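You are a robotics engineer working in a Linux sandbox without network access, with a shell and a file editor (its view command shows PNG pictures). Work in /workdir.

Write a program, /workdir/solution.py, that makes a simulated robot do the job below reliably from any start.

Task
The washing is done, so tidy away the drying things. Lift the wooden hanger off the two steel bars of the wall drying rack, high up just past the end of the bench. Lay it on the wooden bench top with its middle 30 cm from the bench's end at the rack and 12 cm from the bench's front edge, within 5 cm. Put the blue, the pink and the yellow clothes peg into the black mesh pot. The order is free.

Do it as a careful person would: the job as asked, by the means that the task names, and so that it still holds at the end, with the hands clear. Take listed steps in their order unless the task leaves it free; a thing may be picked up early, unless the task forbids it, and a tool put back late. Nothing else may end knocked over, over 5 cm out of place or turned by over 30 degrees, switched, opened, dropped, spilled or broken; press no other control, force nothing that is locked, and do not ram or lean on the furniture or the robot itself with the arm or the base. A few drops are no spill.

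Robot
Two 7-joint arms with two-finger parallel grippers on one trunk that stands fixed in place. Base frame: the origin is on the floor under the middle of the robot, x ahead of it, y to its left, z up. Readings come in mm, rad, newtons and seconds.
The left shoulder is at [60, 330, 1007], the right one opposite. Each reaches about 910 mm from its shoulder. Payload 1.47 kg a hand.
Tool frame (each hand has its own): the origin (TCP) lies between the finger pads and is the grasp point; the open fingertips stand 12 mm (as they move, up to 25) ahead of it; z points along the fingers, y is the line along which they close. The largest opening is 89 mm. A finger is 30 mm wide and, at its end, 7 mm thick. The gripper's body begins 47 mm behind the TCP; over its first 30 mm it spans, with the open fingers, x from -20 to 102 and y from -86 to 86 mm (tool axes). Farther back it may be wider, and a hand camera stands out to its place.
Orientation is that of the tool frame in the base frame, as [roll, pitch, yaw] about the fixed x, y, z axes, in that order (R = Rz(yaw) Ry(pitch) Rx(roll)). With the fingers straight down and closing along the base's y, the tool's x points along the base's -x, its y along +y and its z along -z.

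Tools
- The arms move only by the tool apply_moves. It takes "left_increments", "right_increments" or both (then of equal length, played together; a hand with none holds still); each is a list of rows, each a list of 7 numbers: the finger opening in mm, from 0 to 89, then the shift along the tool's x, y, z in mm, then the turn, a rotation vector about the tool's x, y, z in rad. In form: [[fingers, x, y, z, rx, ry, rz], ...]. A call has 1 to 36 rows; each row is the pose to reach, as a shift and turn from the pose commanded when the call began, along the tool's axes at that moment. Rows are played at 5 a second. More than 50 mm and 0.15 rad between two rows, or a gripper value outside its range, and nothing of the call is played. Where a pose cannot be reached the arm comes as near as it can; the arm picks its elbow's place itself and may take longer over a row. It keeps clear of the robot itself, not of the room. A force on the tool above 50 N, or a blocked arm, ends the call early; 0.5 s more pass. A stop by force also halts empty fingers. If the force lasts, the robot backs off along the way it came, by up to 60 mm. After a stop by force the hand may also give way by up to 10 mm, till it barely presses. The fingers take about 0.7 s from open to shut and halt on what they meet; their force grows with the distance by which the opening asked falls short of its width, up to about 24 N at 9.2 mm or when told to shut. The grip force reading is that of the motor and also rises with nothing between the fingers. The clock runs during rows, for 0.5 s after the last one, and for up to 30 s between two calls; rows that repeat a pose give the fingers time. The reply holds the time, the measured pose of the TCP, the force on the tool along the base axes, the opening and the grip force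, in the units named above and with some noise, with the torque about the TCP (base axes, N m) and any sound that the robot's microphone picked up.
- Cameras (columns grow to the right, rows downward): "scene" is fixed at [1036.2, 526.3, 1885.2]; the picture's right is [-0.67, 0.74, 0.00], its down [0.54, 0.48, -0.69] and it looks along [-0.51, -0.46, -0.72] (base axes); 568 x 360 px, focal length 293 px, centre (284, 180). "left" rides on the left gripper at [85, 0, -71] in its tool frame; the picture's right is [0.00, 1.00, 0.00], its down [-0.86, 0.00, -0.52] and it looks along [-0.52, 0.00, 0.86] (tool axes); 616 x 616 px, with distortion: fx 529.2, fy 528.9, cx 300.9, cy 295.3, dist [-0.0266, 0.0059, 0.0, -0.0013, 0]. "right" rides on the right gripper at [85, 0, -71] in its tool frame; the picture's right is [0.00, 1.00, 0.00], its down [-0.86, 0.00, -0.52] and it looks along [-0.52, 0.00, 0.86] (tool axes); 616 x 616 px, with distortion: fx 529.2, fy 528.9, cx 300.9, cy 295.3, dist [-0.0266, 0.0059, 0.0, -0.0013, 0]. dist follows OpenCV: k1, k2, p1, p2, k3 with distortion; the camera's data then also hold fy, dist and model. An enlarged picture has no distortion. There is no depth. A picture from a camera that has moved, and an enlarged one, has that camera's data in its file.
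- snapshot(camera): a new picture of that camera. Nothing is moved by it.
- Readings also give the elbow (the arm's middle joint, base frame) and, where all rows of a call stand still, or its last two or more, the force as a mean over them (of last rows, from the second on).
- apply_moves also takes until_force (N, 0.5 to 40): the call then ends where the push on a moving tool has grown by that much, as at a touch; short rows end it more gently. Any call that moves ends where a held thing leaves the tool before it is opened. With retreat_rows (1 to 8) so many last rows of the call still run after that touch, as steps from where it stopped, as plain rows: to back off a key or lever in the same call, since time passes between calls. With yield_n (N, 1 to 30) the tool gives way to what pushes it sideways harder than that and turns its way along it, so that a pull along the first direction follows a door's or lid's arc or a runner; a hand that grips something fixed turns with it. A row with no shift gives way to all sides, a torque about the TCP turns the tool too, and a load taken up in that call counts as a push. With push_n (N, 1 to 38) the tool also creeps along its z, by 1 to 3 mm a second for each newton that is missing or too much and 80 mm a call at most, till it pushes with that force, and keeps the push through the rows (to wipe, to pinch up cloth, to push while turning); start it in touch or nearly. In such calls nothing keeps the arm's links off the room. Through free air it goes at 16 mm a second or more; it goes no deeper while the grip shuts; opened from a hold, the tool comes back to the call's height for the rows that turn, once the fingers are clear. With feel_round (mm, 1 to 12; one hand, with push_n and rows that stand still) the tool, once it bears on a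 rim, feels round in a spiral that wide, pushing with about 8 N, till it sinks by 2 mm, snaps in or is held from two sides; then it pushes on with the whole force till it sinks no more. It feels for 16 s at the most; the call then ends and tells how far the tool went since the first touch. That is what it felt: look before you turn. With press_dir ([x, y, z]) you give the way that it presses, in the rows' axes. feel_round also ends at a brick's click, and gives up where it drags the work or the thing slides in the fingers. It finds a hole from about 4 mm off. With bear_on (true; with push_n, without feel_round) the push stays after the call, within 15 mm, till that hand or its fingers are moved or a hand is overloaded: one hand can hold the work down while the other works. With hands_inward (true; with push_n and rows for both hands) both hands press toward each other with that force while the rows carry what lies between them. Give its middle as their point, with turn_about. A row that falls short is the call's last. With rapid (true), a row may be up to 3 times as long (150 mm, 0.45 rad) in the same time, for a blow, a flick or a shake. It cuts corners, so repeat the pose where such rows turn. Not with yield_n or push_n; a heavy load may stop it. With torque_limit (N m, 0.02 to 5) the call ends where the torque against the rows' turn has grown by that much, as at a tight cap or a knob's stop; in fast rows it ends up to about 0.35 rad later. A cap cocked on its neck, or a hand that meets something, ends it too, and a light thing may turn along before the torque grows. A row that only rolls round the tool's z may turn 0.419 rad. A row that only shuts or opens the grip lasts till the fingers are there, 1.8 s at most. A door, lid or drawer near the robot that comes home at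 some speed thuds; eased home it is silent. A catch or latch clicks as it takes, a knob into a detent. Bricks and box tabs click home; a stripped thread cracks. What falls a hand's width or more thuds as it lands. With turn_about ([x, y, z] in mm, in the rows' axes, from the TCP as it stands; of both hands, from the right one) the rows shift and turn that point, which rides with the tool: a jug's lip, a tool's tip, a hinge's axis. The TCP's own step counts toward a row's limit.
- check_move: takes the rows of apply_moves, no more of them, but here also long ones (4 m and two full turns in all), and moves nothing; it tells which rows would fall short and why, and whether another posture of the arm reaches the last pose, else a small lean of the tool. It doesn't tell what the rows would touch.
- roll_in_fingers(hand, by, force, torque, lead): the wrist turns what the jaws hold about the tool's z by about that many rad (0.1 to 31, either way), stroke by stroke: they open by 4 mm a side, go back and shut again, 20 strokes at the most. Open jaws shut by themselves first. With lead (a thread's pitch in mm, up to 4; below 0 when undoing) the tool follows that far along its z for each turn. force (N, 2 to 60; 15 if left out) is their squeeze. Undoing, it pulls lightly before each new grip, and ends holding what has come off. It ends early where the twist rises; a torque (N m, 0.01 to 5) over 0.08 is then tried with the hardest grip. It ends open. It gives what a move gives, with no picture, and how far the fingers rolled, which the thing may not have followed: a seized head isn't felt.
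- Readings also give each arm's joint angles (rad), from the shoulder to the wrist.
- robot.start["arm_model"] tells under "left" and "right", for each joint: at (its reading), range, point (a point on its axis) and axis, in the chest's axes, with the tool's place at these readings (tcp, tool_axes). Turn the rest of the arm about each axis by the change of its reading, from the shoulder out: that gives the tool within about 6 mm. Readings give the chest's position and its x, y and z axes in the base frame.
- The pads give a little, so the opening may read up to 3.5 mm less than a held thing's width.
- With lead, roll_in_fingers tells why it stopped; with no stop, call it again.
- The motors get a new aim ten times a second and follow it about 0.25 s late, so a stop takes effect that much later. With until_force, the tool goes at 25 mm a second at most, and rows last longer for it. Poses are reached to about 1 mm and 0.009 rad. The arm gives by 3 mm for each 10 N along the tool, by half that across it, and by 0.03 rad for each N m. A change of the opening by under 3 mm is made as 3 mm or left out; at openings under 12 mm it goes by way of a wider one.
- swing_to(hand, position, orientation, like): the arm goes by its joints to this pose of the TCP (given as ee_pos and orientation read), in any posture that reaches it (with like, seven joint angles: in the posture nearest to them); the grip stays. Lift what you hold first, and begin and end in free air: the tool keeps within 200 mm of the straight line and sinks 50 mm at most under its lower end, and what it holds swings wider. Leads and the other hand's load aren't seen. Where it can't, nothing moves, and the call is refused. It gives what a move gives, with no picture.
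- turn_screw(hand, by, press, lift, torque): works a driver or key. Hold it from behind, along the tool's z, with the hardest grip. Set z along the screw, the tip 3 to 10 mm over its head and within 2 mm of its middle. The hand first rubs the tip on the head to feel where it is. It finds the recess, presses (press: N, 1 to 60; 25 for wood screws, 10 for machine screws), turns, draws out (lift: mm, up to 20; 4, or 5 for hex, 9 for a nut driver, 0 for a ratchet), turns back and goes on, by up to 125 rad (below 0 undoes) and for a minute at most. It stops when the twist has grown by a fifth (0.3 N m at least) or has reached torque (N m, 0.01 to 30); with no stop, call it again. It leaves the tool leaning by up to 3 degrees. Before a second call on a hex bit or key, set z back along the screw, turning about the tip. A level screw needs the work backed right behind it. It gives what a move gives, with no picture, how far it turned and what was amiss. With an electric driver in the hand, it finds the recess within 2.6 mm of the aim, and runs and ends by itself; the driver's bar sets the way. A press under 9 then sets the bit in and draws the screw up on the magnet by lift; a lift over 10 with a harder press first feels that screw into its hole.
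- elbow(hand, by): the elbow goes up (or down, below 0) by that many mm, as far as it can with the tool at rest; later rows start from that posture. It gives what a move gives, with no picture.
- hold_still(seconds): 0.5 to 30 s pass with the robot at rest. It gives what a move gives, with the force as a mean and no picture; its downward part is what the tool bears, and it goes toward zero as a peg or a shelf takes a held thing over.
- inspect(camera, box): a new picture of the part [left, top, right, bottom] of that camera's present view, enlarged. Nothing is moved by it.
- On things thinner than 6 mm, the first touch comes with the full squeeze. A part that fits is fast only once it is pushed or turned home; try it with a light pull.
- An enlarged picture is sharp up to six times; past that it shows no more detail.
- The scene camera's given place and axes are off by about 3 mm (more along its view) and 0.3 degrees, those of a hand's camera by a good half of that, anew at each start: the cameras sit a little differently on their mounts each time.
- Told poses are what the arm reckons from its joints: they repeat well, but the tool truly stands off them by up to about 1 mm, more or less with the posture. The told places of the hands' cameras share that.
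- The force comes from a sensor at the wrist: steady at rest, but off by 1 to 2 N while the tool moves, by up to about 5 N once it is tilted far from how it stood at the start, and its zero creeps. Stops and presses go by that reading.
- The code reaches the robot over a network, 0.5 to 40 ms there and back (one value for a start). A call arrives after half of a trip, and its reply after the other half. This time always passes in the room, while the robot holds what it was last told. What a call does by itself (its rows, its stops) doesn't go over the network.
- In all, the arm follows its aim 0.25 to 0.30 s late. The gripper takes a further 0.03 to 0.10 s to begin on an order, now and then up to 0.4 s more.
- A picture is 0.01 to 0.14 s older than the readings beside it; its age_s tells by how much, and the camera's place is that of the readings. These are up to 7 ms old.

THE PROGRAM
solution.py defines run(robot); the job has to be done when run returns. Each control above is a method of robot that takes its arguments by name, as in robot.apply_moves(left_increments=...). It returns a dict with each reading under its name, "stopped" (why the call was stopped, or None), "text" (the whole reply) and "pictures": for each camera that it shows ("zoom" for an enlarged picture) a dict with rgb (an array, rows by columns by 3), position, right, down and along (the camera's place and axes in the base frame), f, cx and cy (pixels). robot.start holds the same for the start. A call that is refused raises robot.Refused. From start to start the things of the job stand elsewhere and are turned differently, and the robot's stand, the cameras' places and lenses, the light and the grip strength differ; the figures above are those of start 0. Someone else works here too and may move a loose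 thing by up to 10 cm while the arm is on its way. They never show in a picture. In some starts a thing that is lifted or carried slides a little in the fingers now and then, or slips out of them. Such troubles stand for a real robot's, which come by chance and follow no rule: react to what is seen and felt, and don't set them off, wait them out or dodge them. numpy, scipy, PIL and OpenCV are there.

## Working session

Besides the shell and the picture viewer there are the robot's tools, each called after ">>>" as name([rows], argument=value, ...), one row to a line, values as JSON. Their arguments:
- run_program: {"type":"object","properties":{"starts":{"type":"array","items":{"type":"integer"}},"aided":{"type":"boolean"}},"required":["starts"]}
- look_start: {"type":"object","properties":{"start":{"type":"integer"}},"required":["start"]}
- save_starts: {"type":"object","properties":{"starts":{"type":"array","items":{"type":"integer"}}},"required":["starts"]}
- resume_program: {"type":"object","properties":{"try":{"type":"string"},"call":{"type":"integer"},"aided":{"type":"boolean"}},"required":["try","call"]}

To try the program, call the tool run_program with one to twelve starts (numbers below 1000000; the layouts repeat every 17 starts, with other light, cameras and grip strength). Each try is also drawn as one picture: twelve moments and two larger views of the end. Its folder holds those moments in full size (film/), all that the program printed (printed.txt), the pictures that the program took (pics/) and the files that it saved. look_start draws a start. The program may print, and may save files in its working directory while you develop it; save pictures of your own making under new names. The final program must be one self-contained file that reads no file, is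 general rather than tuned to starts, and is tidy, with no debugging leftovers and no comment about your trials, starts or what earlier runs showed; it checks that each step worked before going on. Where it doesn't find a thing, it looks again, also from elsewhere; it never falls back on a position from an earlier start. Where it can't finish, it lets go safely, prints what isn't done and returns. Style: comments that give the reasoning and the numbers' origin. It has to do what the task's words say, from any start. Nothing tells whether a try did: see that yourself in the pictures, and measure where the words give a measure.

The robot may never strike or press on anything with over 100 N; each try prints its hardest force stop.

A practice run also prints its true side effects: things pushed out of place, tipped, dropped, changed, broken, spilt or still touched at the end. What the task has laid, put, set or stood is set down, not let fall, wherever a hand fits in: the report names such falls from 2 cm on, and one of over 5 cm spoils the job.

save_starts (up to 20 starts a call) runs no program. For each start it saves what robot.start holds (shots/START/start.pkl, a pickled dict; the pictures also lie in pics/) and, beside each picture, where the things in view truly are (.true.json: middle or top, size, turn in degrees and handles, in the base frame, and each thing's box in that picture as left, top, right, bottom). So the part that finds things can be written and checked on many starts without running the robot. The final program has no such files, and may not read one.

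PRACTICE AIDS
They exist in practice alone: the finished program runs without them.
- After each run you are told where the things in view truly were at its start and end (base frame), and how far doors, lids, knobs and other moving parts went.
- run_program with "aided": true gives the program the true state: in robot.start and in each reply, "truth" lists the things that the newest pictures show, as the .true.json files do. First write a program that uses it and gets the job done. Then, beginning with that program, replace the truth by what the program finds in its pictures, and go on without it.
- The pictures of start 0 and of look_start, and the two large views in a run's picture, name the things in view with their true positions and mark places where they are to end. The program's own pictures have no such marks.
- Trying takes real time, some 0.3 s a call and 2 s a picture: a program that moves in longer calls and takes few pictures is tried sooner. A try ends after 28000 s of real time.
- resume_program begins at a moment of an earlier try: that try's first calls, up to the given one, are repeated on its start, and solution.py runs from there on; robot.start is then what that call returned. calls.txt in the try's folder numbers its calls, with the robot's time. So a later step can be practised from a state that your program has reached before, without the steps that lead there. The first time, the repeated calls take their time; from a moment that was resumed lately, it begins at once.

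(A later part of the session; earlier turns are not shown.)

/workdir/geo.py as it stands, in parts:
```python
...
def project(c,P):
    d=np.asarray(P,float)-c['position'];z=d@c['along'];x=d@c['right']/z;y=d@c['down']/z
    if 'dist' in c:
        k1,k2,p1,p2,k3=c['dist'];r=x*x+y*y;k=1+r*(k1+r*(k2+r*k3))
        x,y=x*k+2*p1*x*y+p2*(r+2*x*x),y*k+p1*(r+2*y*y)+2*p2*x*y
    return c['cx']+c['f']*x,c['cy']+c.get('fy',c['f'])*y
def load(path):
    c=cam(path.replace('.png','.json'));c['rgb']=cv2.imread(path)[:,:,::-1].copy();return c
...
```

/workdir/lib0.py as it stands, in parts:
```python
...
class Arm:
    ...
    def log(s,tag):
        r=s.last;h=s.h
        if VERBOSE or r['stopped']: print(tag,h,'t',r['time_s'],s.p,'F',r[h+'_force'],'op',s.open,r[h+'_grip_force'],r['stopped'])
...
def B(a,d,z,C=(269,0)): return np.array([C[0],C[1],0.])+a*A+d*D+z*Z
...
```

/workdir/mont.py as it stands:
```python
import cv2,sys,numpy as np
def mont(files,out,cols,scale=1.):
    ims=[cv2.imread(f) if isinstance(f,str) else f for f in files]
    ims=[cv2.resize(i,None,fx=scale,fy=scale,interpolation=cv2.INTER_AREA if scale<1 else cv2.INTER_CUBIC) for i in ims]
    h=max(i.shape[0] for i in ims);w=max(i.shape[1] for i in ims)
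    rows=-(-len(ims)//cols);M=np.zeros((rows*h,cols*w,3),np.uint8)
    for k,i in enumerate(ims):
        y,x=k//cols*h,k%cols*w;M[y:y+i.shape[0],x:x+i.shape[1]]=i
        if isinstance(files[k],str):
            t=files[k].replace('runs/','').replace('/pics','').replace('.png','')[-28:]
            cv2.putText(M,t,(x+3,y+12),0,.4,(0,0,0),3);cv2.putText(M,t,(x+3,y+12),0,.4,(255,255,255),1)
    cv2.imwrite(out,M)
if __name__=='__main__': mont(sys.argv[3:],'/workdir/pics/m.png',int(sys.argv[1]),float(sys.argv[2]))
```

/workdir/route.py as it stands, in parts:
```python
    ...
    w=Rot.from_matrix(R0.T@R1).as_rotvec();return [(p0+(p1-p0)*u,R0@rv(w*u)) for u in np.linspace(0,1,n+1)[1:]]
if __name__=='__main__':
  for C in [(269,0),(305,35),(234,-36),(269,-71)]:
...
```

>>> run_program(starts=[1,2,3,4,5,6,7,8,9,10,12,16], aided=true)

```text
start 1: the program ran to its end; ended at 16 s after 12 calls; force stops 0; side effects: none; picture: runs/007_start1/film.png
truly, at the start (base frame, mm): clothes peg middle [580.0, 216.0, 855.0], turned -151.0 degrees; pen pot middle [729.0, 325.0, 899.0], turned 146.0 degrees; clothes peg middle [555.0, 128.0, 855.0], turned 33.0 degrees; clothes peg middle [559.0, 33.0, 855.0], turned -106.0 degrees; wooden hanger middle [432.0, -310.0, 1444.0], turned -45.0 degrees; folding bench right end top [612.0, 166.0, 850.0], turned -135.0 degrees; press heat dial middle [673.0, -204.0, 920.0], turned to 0.0 degrees (shut 0.0, open 210.0)
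truly, at the end (base frame, mm): clothes peg middle [580.0, 216.0, 855.0], turned -151.0 degrees; pen pot middle [729.0, 325.0, 899.0], turned 146.0 degrees; clothes peg middle [555.0, 128.0, 855.0], turned 33.0 degrees; clothes peg middle [559.0, 33.0, 855.0], turned -106.0 degrees; wooden hanger middle [432.0, -310.0, 1444.0], turned -45.0 degrees; folding bench right end top [612.0, 166.0, 850.0], turned -135.0 degrees; press heat dial middle [673.0, -204.0, 920.0], turned to 0.0 degrees (shut 0.0, open 210.0)
truly, parts that move: press heat dial turns from 0 (shut) to 210 (open) degrees: 0 at the start, 0 to 0 on the way, 0 at the end

start 2: the program ran to its end; ended at 21 s after 12 calls; force stops 0; side effects: none; picture: runs/007_start2/film.png
truly, at the start (base frame, mm): clothes peg middle [454.0, 76.0, 855.0], turned 37.0 degrees; pen pot middle [703.0, 291.0, 899.0], turned 161.0 degrees; clothes peg middle [523.0, -21.0, 855.0], turned -152.0 degrees; clothes peg middle [733.0, 151.0, 855.0], turned -4.0 degrees; wooden hanger middle [397.0, -345.0, 1444.0], turned -45.0 degrees; folding bench right end top [576.0, 131.0, 850.0], turned -135.0 degrees; press heat dial middle [638.0, -239.0, 920.0], turned to 0.0 degrees (shut 0.0, open 210.0); press cord middle [795.0, -481.0, 883.0]
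truly, at the end (base frame, mm): clothes peg middle [454.0, 76.0, 855.0], turned 37.0 degrees; pen pot middle [703.0, 291.0, 899.0], turned 161.0 degrees; clothes peg middle [733.0, 151.0, 855.0], turned -4.0 degrees; wooden hanger middle [397.0, -345.0, 1444.0], turned -45.0 degrees; folding bench right end top [576.0, 131.0, 850.0], turned -135.0 degrees; press heat dial middle [638.0, -239.0, 920.0], turned to 0.0 degrees (shut 0.0, open 210.0); linen press middle [877.0, -141.0, 915.0], turned -135.0 degrees; coin middle [1013.0, 285.0, 855.0], turned -93.0 degrees; coin middle [1037.0, 264.0, 855.0], turned -149.0 degrees; press head middle [902.0, -167.0, 1138.0], turned to 61.9 degrees (shut 0.0, open 62.0); coin tray middle [1061.0, 311.0, 856.0], turned -135.0 degrees; press cord middle [795.0, -481.0, 883.0]
truly, parts that move: press heat dial turns from 0 (shut) to 210 (open) degrees: 0 at the start, 0 to 0 on the way, 0 at the end; press head turns from 0 (shut) to 62 (open) degrees: 61.9 at the start, 61.9 to 61.9 on the way, 61.9 at the end

start 3: the program ran to its end; ended at 18 s after 12 calls; force stops 0; side effects: none; picture: runs/007_start3/film.png
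truly, at the start (base frame, mm): clothes peg middle [613.0, 29.0, 855.0], turned 111.0 degrees; pen pot middle [781.0, 207.0, 899.0], turned -172.0 degrees; clothes peg middle [556.0, 200.0, 855.0], turned -45.0 degrees; clothes peg middle [511.0, -56.0, 855.0], turned -31.0 degrees; wooden hanger middle [397.0, -345.0, 1444.0], turned -45.0 degrees; folding bench right end top [576.0, 131.0, 850.0], turned -135.0 degrees; press heat dial middle [638.0, -239.0, 920.0], turned to 0.0 degrees (shut 0.0, open 210.0); press plug middle [822.0, -511.0, 1000.0], turned -135.0 degrees; press cord middle [795.0, -481.0, 883.0]
truly, at the end (base frame, mm): clothes peg middle [613.0, 29.0, 855.0], turned 111.0 degrees; pen pot middle [781.0, 207.0, 899.0], turned -172.0 degrees; clothes peg middle [556.0, 200.0, 855.0], turned -45.0 degrees; clothes peg middle [511.0, -56.0, 855.0], turned -31.0 degrees; wooden hanger middle [397.0, -345.0, 1444.0], turned -45.0 degrees; folding bench right end top [576.0, 131.0, 850.0], turned -135.0 degrees; press heat dial middle [638.0, -239.0, 920.0], turned to 0.0 degrees (shut 0.0, open 210.0); press plug middle [822.0, -511.0, 1000.0], turned -135.0 degrees; press cord middle [795.0, -481.0, 883.0]; linen press middle [877.0, -141.0, 915.0], turned -135.0 degrees
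truly, parts that move: press heat dial turns from 0 (shut) to 210 (open) degrees: 0 at the start, 0 to 0 on the way, 0 at the end; press head turns from 0 (shut) to 62 (open) degrees: 61.9 at the start, 61.9 to 61.9 on the way, 61.9 at the end

start 4: the program ran to its end; ended at 17 s after 12 calls; force stops 0; side effects: none; picture: runs/007_start4/film.png
truly, at the start (base frame, mm): clothes peg middle [663.0, 318.0, 855.0], turned 68.0 degrees; pen pot middle [735.0, 219.0, 899.0], turned 160.0 degrees; clothes peg middle [540.0, 169.0, 855.0], turned 81.0 degrees; clothes peg middle [596.0, 141.0, 855.0], turned 50.0 degrees; wooden hanger middle [397.0, -345.0, 1444.0], turned -45.0 degrees; folding bench right end top [576.0, 131.0, 850.0], turned -135.0 degrees; press heat dial middle [638.0, -239.0, 920.0], turned to 0.0 degrees (shut 0.0, open 210.0); press cord middle [795.0, -481.0, 883.0]
truly, at the end (base frame, mm): clothes peg middle [663.0, 318.0, 855.0], turned 68.0 degrees; pen pot middle [735.0, 219.0, 899.0], turned 160.0 degrees; clothes peg middle [540.0, 169.0, 855.0], turned 81.0 degrees; clothes peg middle [596.0, 141.0, 855.0], turned 50.0 degrees; wooden hanger middle [397.0, -345.0, 1444.0], turned -45.0 degrees; folding bench right end top [576.0, 131.0, 850.0], turned -135.0 degrees; press heat dial middle [638.0, -239.0, 920.0], turned to 0.0 degrees (shut 0.0, open 210.0); press cord middle [795.0, -481.0, 883.0]
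truly, parts that move: press heat dial turns from 0 (shut) to 210 (open) degrees: 0 at the start, 0 to 0 on the way, 0 at the end

start 5: the program ran to its end; ended at 20 s after 12 calls; force stops 0; side effects: none; picture: runs/007_start5/film.png
truly, at the start (base frame, mm): clothes peg middle [587.0, 74.0, 855.0], turned -26.0 degrees; pen pot middle [744.0, 392.0, 899.0], turned 0.0 degrees; clothes peg middle [791.0, 230.0, 855.0], turned -78.0 degrees; clothes peg middle [404.0, 89.0, 855.0], turned -139.0 degrees; wooden hanger middle [432.0, -310.0, 1444.0], turned -45.0 degrees; folding bench right end top [612.0, 166.0, 850.0], turned -135.0 degrees; press heat dial middle [673.0, -204.0, 920.0], turned to 0.0 degrees (shut 0.0, open 210.0)
truly, at the end (base frame, mm): clothes peg middle [587.0, 74.0, 855.0], turned -26.0 degrees; pen pot middle [744.0, 392.0, 899.0], turned 0.0 degrees; clothes peg middle [791.0, 230.0, 855.0], turned -78.0 degrees; clothes peg middle [404.0, 89.0, 855.0], turned -139.0 degrees; wooden hanger middle [432.0, -310.0, 1444.0], turned -45.0 degrees; folding bench right end top [612.0, 166.0, 850.0], turned -135.0 degrees; press heat dial middle [673.0, -204.0, 920.0], turned to 0.0 degrees (shut 0.0, open 210.0)
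truly, parts that move: press heat dial turns from 0 (shut) to 210 (open) degrees: 0 at the start, 0 to 0 on the way, 0 at the end

start 6: the program ran to its end; ended at 18 s after 12 calls; force stops 0; side effects: none; picture: runs/007_start6/film.png
truly, at the start (base frame, mm): clothes peg middle [675.0, 145.0, 855.0], turned 177.0 degrees; pen pot middle [739.0, 244.0, 899.0], turned -8.0 degrees; clothes peg middle [564.0, 183.0, 855.0], turned 67.0 degrees; clothes peg middle [423.0, 1.0, 855.0], turned -137.0 degrees; wooden hanger middle [361.0, -381.0, 1444.0], turned -45.0 degrees; folding bench right end top [541.0, 95.0, 850.0], turned -135.0 degrees; press heat dial middle [602.0, -274.0, 920.0], turned to 0.0 degrees (shut 0.0, open 210.0); press plug middle [786.0, -546.0, 1000.0], turned -135.0 degrees; press cord middle [759.0, -516.0, 883.0]
truly, at the end (base frame, mm): clothes peg middle [675.0, 145.0, 855.0], turned 177.0 degrees; pen pot middle [739.0, 244.0, 899.0], turned -8.0 degrees; clothes peg middle [564.0, 183.0, 855.0], turned 67.0 degrees; clothes peg middle [423.0, 1.0, 855.0], turned -137.0 degrees; wooden hanger middle [361.0, -381.0, 1444.0], turned -45.0 degrees; folding bench right end top [541.0, 95.0, 850.0], turned -135.0 degrees; press heat dial middle [602.0, -274.0, 920.0], turned to 0.0 degrees (shut 0.0, open 210.0); press plug middle [786.0, -546.0, 1000.0], turned -135.0 degrees; press cord middle [759.0, -516.0, 883.0]
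truly, parts that move: press heat dial turns from 0 (shut) to 210 (open) degrees: 0 at the start, 0 to 0 on the way, 0 at the end

start 7: the program ran to its end; ended at 19 s after 12 calls; force stops 0; side effects: none; picture: runs/007_start7/film.png
truly, at the start (base frame, mm): clothes peg middle [570.0, 24.0, 855.0], turned -53.0 degrees; pen pot middle [754.0, 197.0, 899.0], turned -88.0 degrees; clothes peg middle [605.0, 260.0, 855.0], turned 78.0 degrees; clothes peg middle [407.0, 36.0, 855.0], turned 94.0 degrees; wooden hanger middle [361.0, -381.0, 1444.0], turned -45.0 degrees; folding bench right end top [541.0, 95.0, 850.0], turned -135.0 degrees; press heat dial middle [602.0, -274.0, 920.0], turned to 0.0 degrees (shut 0.0, open 210.0); press cord middle [759.0, -516.0, 883.0]
truly, at the end (base frame, mm): clothes peg middle [570.0, 24.0, 855.0], turned -53.0 degrees; pen pot middle [754.0, 197.0, 899.0], turned -88.0 degrees; clothes peg middle [605.0, 260.0, 855.0], turned 78.0 degrees; clothes peg middle [407.0, 36.0, 855.0], turned 94.0 degrees; wooden hanger middle [361.0, -381.0, 1444.0], turned -45.0 degrees; folding bench right end top [541.0, 95.0, 850.0], turned -135.0 degrees; press heat dial middle [602.0, -274.0, 920.0], turned to 0.0 degrees (shut 0.0, open 210.0); brushes drawer middle [530.0, 18.0, 695.0], slid to 0.0 (shut 0.0, open 336.0); press cord middle [759.0, -516.0, 883.0]
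truly, parts that move: press heat dial turns from 0 (shut) to 210 (open) degrees: 0 at the start, 0 to 0 on the way, 0 at the end; brushes drawer slides from 0 (shut) to 336 (open) mm: 0 at the start, 0 to 0 on the way, 0 at the end; press head turns from 0 (shut) to 62 (open) degrees: 61.9 at the start, 61.9 to 61.9 on the way, 61.9 at the end

start 8: the program ran to its end; ended at 20 s after 12 calls; force stops 0; side effects: none; picture: runs/007_start8/film.png
truly, at the start (base frame, mm): clothes peg middle [487.0, 87.0, 855.0], turned 123.0 degrees; pen pot middle [817.0, 253.0, 899.0], turned 122.0 degrees; clothes peg middle [641.0, 313.0, 855.0], turned -67.0 degrees; clothes peg middle [684.0, 206.0, 855.0], turned 74.0 degrees; wooden hanger middle [397.0, -345.0, 1444.0], turned -45.0 degrees; folding bench right end top [576.0, 131.0, 850.0], turned -135.0 degrees; press heat dial middle [638.0, -239.0, 920.0], turned to 0.0 degrees (shut 0.0, open 210.0); press cord middle [795.0, -481.0, 883.0]
truly, at the end (base frame, mm): clothes peg middle [487.0, 87.0, 855.0], turned 123.0 degrees; pen pot middle [817.0, 253.0, 899.0], turned 122.0 degrees; clothes peg middle [641.0, 313.0, 855.0], turned -67.0 degrees; clothes peg middle [684.0, 206.0, 855.0], turned 74.0 degrees; wooden hanger middle [397.0, -345.0, 1444.0], turned -45.0 degrees; folding bench right end top [576.0, 131.0, 850.0], turned -135.0 degrees; press heat dial middle [638.0, -239.0, 920.0], turned to 0.0 degrees (shut 0.0, open 210.0); brushes drawer middle [565.0, 54.0, 695.0], slid to 0.0 (shut 0.0, open 336.0); press cord middle [795.0, -481.0, 883.0]
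truly, parts that move: press heat dial turns from 0 (shut) to 210 (open) degrees: 0 at the start, 0 to 0 on the way, 0 at the end; brushes drawer slides from 0 (shut) to 336 (open) mm: 0 at the start, 0 to 0 on the way, 0 at the end

start 9: the program ran to its end; ended at 17 s after 12 calls; force stops 0; side effects: none; picture: runs/007_start9/film.png
truly, at the start (base frame, mm): clothes peg middle [697.0, 344.0, 855.0], turned 163.0 degrees; pen pot middle [740.0, 213.0, 899.0], turned 175.0 degrees; clothes peg middle [605.0, 120.0, 855.0], turned -105.0 degrees; clothes peg middle [602.0, 292.0, 855.0], turned 171.0 degrees; wooden hanger middle [361.0, -381.0, 1444.0], turned -45.0 degrees; folding bench right end top [541.0, 95.0, 850.0], turned -135.0 degrees; press heat dial middle [602.0, -274.0, 920.0], turned to 0.0 degrees (shut 0.0, open 210.0); press plug middle [786.0, -546.0, 1000.0], turned -135.0 degrees; press cord middle [759.0, -516.0, 883.0]
truly, at the end (base frame, mm): clothes peg middle [697.0, 344.0, 855.0], turned 163.0 degrees; pen pot middle [740.0, 213.0, 899.0], turned 175.0 degrees; clothes peg middle [605.0, 120.0, 855.0], turned -105.0 degrees; clothes peg middle [602.0, 292.0, 855.0], turned 171.0 degrees; wooden hanger middle [361.0, -381.0, 1444.0], turned -45.0 degrees; folding bench right end top [541.0, 95.0, 850.0], turned -135.0 degrees; press heat dial middle [602.0, -274.0, 920.0], turned to 0.0 degrees (shut 0.0, open 210.0); press plug middle [786.0, -546.0, 1000.0], turned -135.0 degrees; press cord middle [759.0, -516.0, 883.0]
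truly, parts that move: press heat dial turns from 0 (shut) to 210 (open) degrees: 0 at the start, 0 to 0 on the way, 0 at the end

start 10: the program ran to its end; ended at 19 s after 12 calls; force stops 0; side effects: none; picture: runs/007_start10/film.png
truly, at the start (base frame, mm): clothes peg middle [689.0, 373.0, 855.0], turned -107.0 degrees; pen pot middle [717.0, 229.0, 899.0], turned 125.0 degrees; clothes peg middle [419.0, 74.0, 855.0], turned 179.0 degrees; clothes peg middle [611.0, 211.0, 855.0], turned -57.0 degrees; wooden hanger middle [397.0, -345.0, 1444.0], turned -45.0 degrees; folding bench right end top [576.0, 131.0, 850.0], turned -135.0 degrees; press heat dial middle [638.0, -239.0, 920.0], turned to 0.0 degrees (shut 0.0, open 210.0); press plug middle [822.0, -511.0, 1000.0], turned -135.0 degrees; press cord middle [795.0, -481.0, 883.0]
truly, at the end (base frame, mm): clothes peg middle [689.0, 373.0, 855.0], turned -107.0 degrees; pen pot middle [717.0, 229.0, 899.0], turned 125.0 degrees; clothes peg middle [419.0, 74.0, 855.0], turned 179.0 degrees; clothes peg middle [611.0, 211.0, 855.0], turned -57.0 degrees; wooden hanger middle [397.0, -345.0, 1444.0], turned -45.0 degrees; folding bench right end top [576.0, 131.0, 850.0], turned -135.0 degrees; press heat dial middle [638.0, -239.0, 920.0], turned to 0.0 degrees (shut 0.0, open 210.0); press plug middle [822.0, -511.0, 1000.0], turned -135.0 degrees; press cord middle [795.0, -481.0, 883.0]
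truly, parts that move: press heat dial turns from 0 (shut) to 210 (open) degrees: 0 at the start, 0 to 0 on the way, 0 at the end

start 12: the program ran to its end; ended at 17 s after 12 calls; force stops 0; side effects: none; picture: runs/007_start12/film.png
truly, at the start (base frame, mm): clothes peg middle [447.0, 154.0, 855.0], turned 43.0 degrees; pen pot middle [694.0, 267.0, 899.0], turned -95.0 degrees; clothes peg middle [499.0, 40.0, 855.0], turned 29.0 degrees; clothes peg middle [605.0, 23.0, 855.0], turned -56.0 degrees; wooden hanger middle [397.0, -345.0, 1444.0], turned -45.0 degrees; folding bench right end top [576.0, 131.0, 850.0], turned -135.0 degrees; press heat dial middle [638.0, -239.0, 920.0], turned to 0.0 degrees (shut 0.0, open 210.0); press plug middle [822.0, -511.0, 1000.0], turned -135.0 degrees; press cord middle [795.0, -481.0, 883.0]
truly, at the end (base frame, mm): clothes peg middle [447.0, 154.0, 855.0], turned 43.0 degrees; pen pot middle [694.0, 267.0, 899.0], turned -95.0 degrees; clothes peg middle [499.0, 40.0, 855.0], turned 29.0 degrees; clothes peg middle [605.0, 23.0, 855.0], turned -56.0 degrees; wooden hanger middle [397.0, -345.0, 1444.0], turned -45.0 degrees; folding bench right end top [576.0, 131.0, 850.0], turned -135.0 degrees; press heat dial middle [638.0, -239.0, 920.0], turned to 0.0 degrees (shut 0.0, open 210.0); linen press middle [877.0, -141.0, 915.0], turned -135.0 degrees; press head middle [902.0, -167.0, 1138.0], turned to 61.9 degrees (shut 0.0, open 62.0); press plug middle [822.0, -511.0, 1000.0], turned -135.0 degrees; press cord middle [795.0, -481.0, 883.0]
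truly, parts that move: press heat dial turns from 0 (shut) to 210 (open) degrees: 0 at the start, 0 to 0 on the way, 0 at the end; press head turns from 0 (shut) to 62 (open) degrees: 61.9 at the start, 61.9 to 61.9 on the way, 61.9 at the end

start 16: the program ran to its end; ended at 17 s after 12 calls; force stops 0; side effects: none; picture: runs/007_start16/film.png
truly, at the start (base frame, mm): clothes peg middle [553.0, 156.0, 855.0], turned -56.0 degrees; pen pot middle [727.0, 314.0, 899.0], turned -164.0 degrees; clothes peg middle [576.0, -81.0, 855.0], turned 129.0 degrees; clothes peg middle [490.0, -50.0, 855.0], turned 143.0 degrees; wooden hanger middle [397.0, -416.0, 1444.0], turned -45.0 degrees; folding bench right end top [576.0, 60.0, 850.0], turned -135.0 degrees; press heat dial middle [638.0, -310.0, 920.0], turned to 0.0 degrees (shut 0.0, open 210.0); press head middle [902.0, -237.0, 1138.0], turned to 61.9 degrees (shut 0.0, open 62.0); linen press middle [877.0, -212.0, 915.0], turned -135.0 degrees
truly, at the end (base frame, mm): clothes peg middle [553.0, 156.0, 855.0], turned -56.0 degrees; pen pot middle [727.0, 314.0, 899.0], turned -164.0 degrees; clothes peg middle [576.0, -81.0, 855.0], turned 129.0 degrees; clothes peg middle [490.0, -50.0, 855.0], turned 143.0 degrees; wooden hanger middle [397.0, -416.0, 1444.0], turned -45.0 degrees; folding bench right end top [576.0, 60.0, 850.0], turned -135.0 degrees; press heat dial middle [638.0, -310.0, 920.0], turned to 0.0 degrees (shut 0.0, open 210.0); brushes drawer middle [565.0, -17.0, 695.0], slid to 0.0 (shut 0.0, open 336.0); press head middle [902.0, -237.0, 1138.0], turned to 61.9 degrees (shut 0.0, open 62.0); linen press middle [877.0, -212.0, 915.0], turned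 -135.0 degrees
truly, parts that move: press heat dial turns from 0 (shut) to 210 (open) degrees: 0 at the start, 0 to 0 on the way, 0 at the end; press head turns from 0 (shut) to 62 (open) degrees: 61.9 at the start, 61.9 to 61.9 on the way, 61.9 at the end; brushes drawer slides from 0 (shut) to 336 (open) mm: 0 at the start, 0 to 0 on the way, 0 at the end
```

View /workdir/pics/a.png

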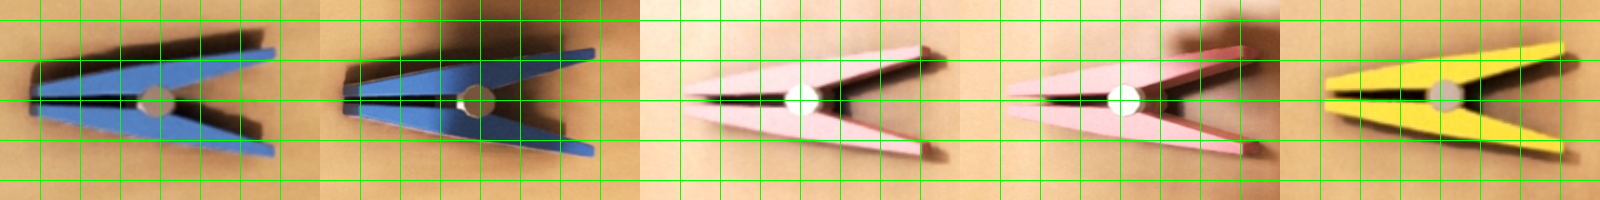

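View /workdir/pics/m.png

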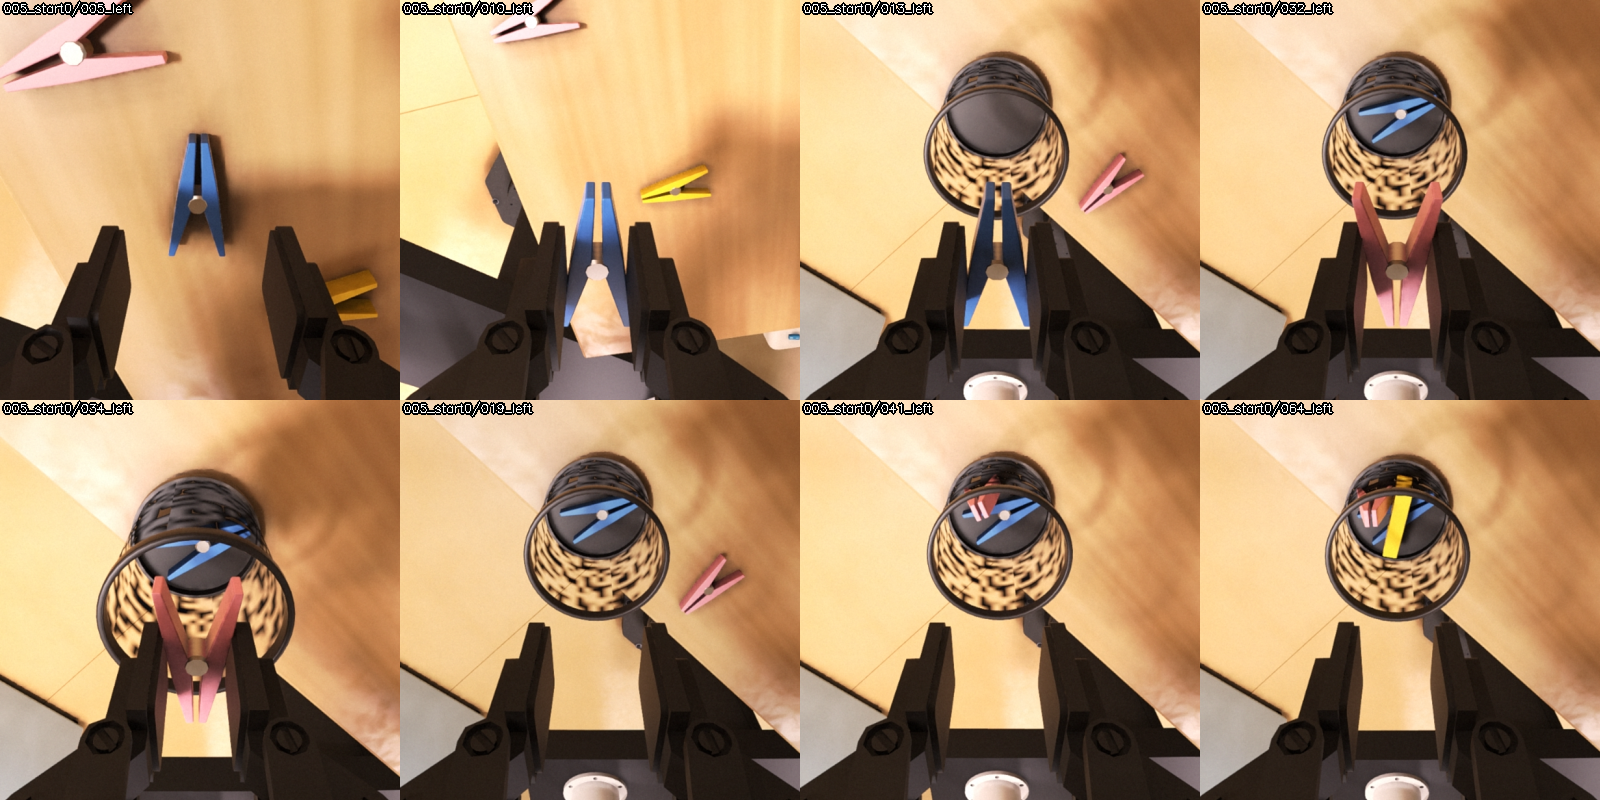

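```bash
cd /workdir
ls runs/007_start1/pics/*.png | xargs -n1 basename | tr '\n' ' '; python3 mont.py 6 .5 $(for s in 1 2 4 5 8 9 12 16; do ls runs/007_start$s/pics/*left.png | sed -n 2,4p; done)
```

```text
000_left.png 000_right.png 000_scene.png 003_left.png 005_left.png 007_left.png 010_left.png 012_left.png 014_left.png 
```

View /workdir/pics/m.png

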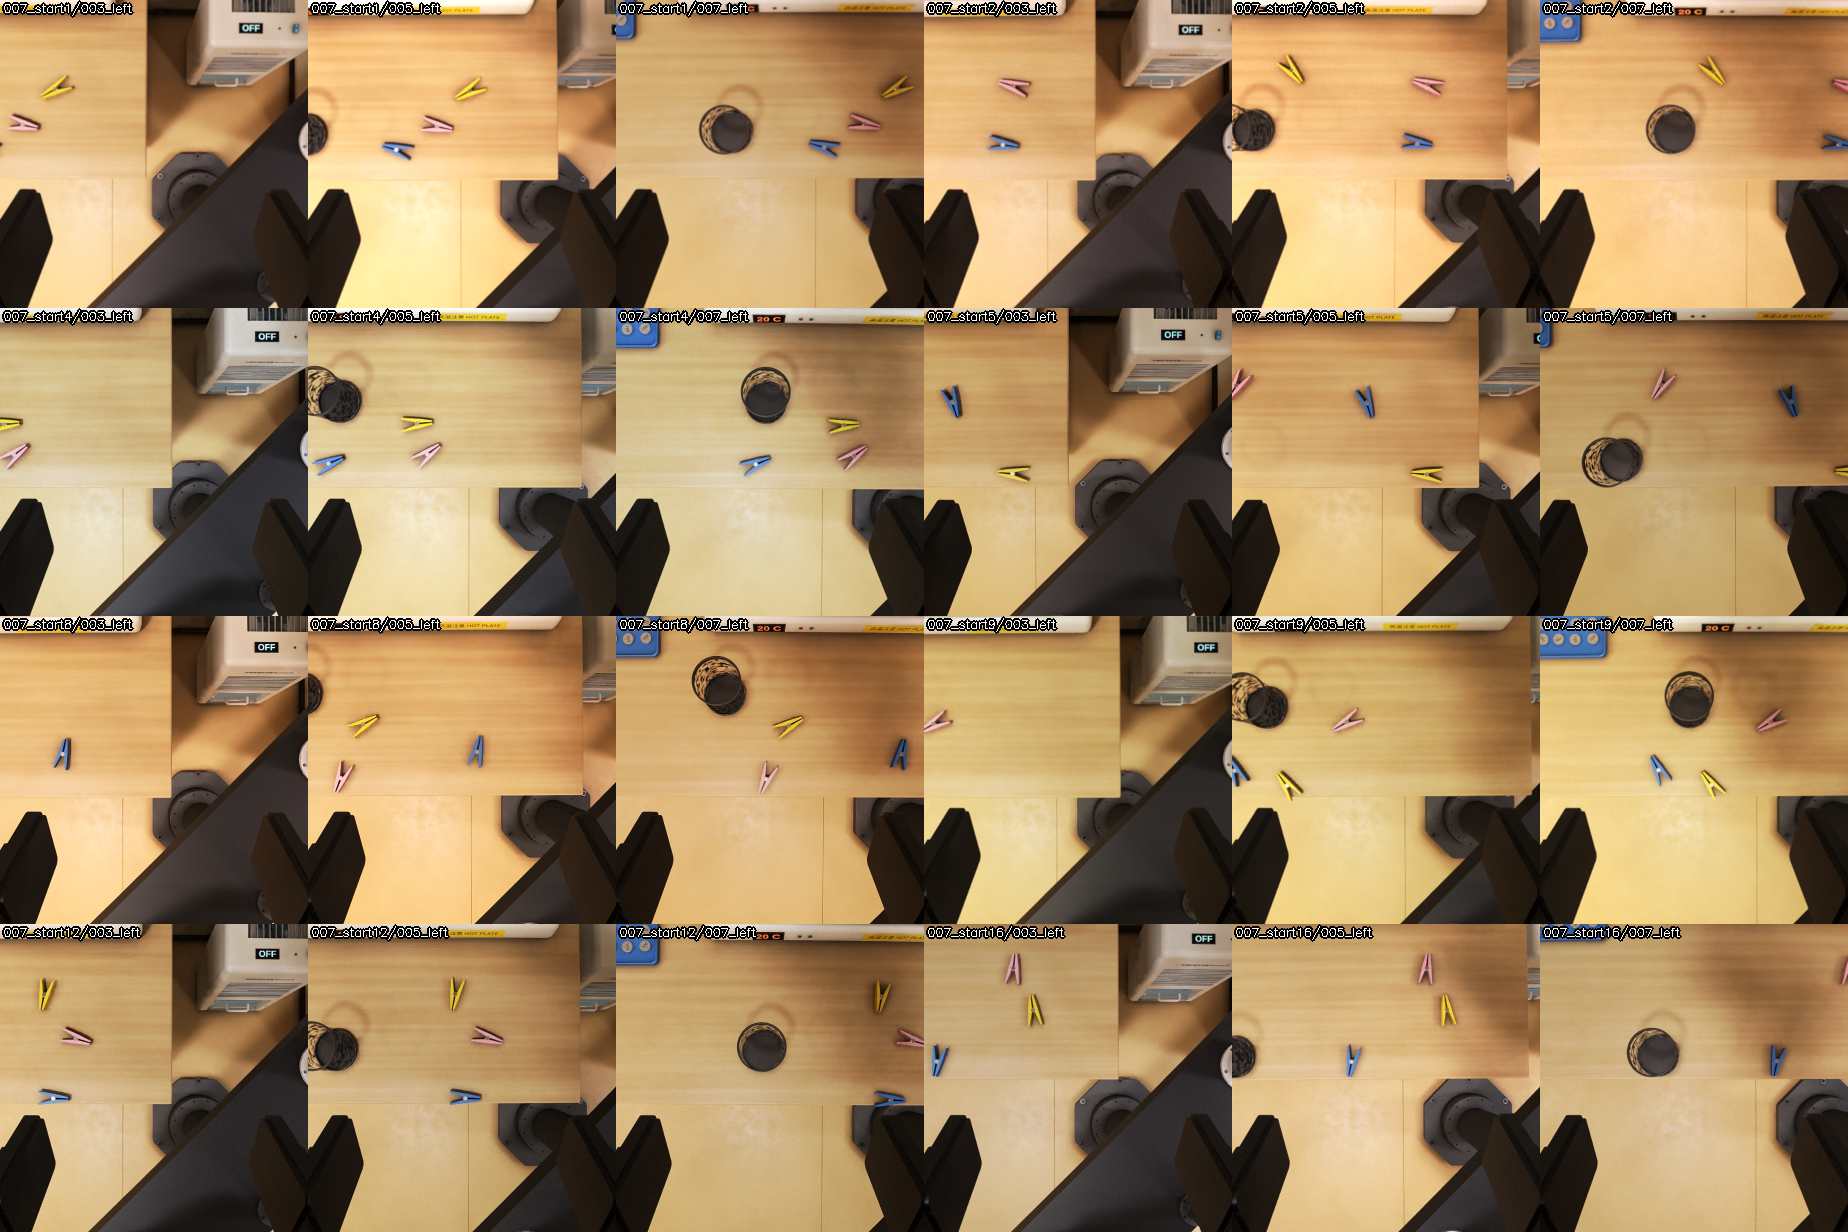

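```bash
cd /workdir; cat > cstat.py <<'E'
from geo import *
import glob
Z=np.array([0,0,1.])
def truth(s): return json.load(open(f'shots/{s%17}/pics/000_scene.true.json'))['things']
def corner(s):
    b=[x for x in truth(s) if 'bench' in x['name']][0]['top'];return np.array([b[0]-307,b[1]-131,0.])
if __name__=='__main__':
  S=np.full((900,900,3),255,np.uint8)
  def plot(uv,col):
    for u,v in uv:
        x,y=int(450+u*450),int(550-v*250)
        if 0<=x<900 and 0<=y<900:S[y,x]=col
  rng=np.random.default_rng(0)
  for f in sorted(glob.glob('runs/007_*/pics/*left.png')):
    s=int(f.split('start')[1].split('/')[0]);c=load(f);T=truth(s);C=corner(s)
    im=np.log(cv2.GaussianBlur(c['rgb'].astype('f4'),(0,0),.8)+8);uv=np.dstack([im[...,0]-im[...,1],im[...,2]-im[...,1]])
    P=C+np.c_[rng.uniform(10,650,3000)]*A+np.c_[rng.uniform(10,290,3000)]*D+850*Z
    for t in T:
        if t['name'] in('clothes peg','pen pot'): P=P[np.linalg.norm(P[:,:2]-t['centre'][:2],axis=1)>(45 if 'peg' in t['name'] else 110)]
    def samp(P):
        u,v=project(c,P);ok=(u>0)&(u<615)&(v>0)&(v<340 if '000' not in f else v<380);return uv[v[ok].round().astype(int),u[ok].round().astype(int)]
    w=samp(P)
    if len(w)<20: continue
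    ref=np.median(w,0);plot(w-ref,(90,90,90))
    for t in T:
        if t['name']!='clothes peg':continue
        y=np.radians(t['yaw']);ex=np.array([np.cos(y),np.sin(y),0]);ey=np.cross(Z,ex)
        P=np.array([np.array([*t['centre'][:2],859.5])+x*ex+sg*np.interp(x,[-30,0,30],[2.5,5.5,12])*ey for x in np.r_[-20:-4:1.,5:22:1.] for sg in(1,-1)])
        q=samp(P)-ref
        if len(q)<10: continue
        m=np.median(q,0);plot(q,(255,0,0) if m[0]<-.35 else (0,170,200) if m[1]<0 else (200,0,255))
  for k in np.arange(-1,1.01,.2): cv2.putText(S,'%.1f'%k,(int(440+k*450),895),0,.4,0)
  for k in np.arange(-1.2,2.2,.2): cv2.putText(S,'%.1f'%k,(2,int(554-k*250)),0,.4,0)
  cv2.imwrite('pics/m.png',S)
E
python3 cstat.py
```

```text
(no output)
```

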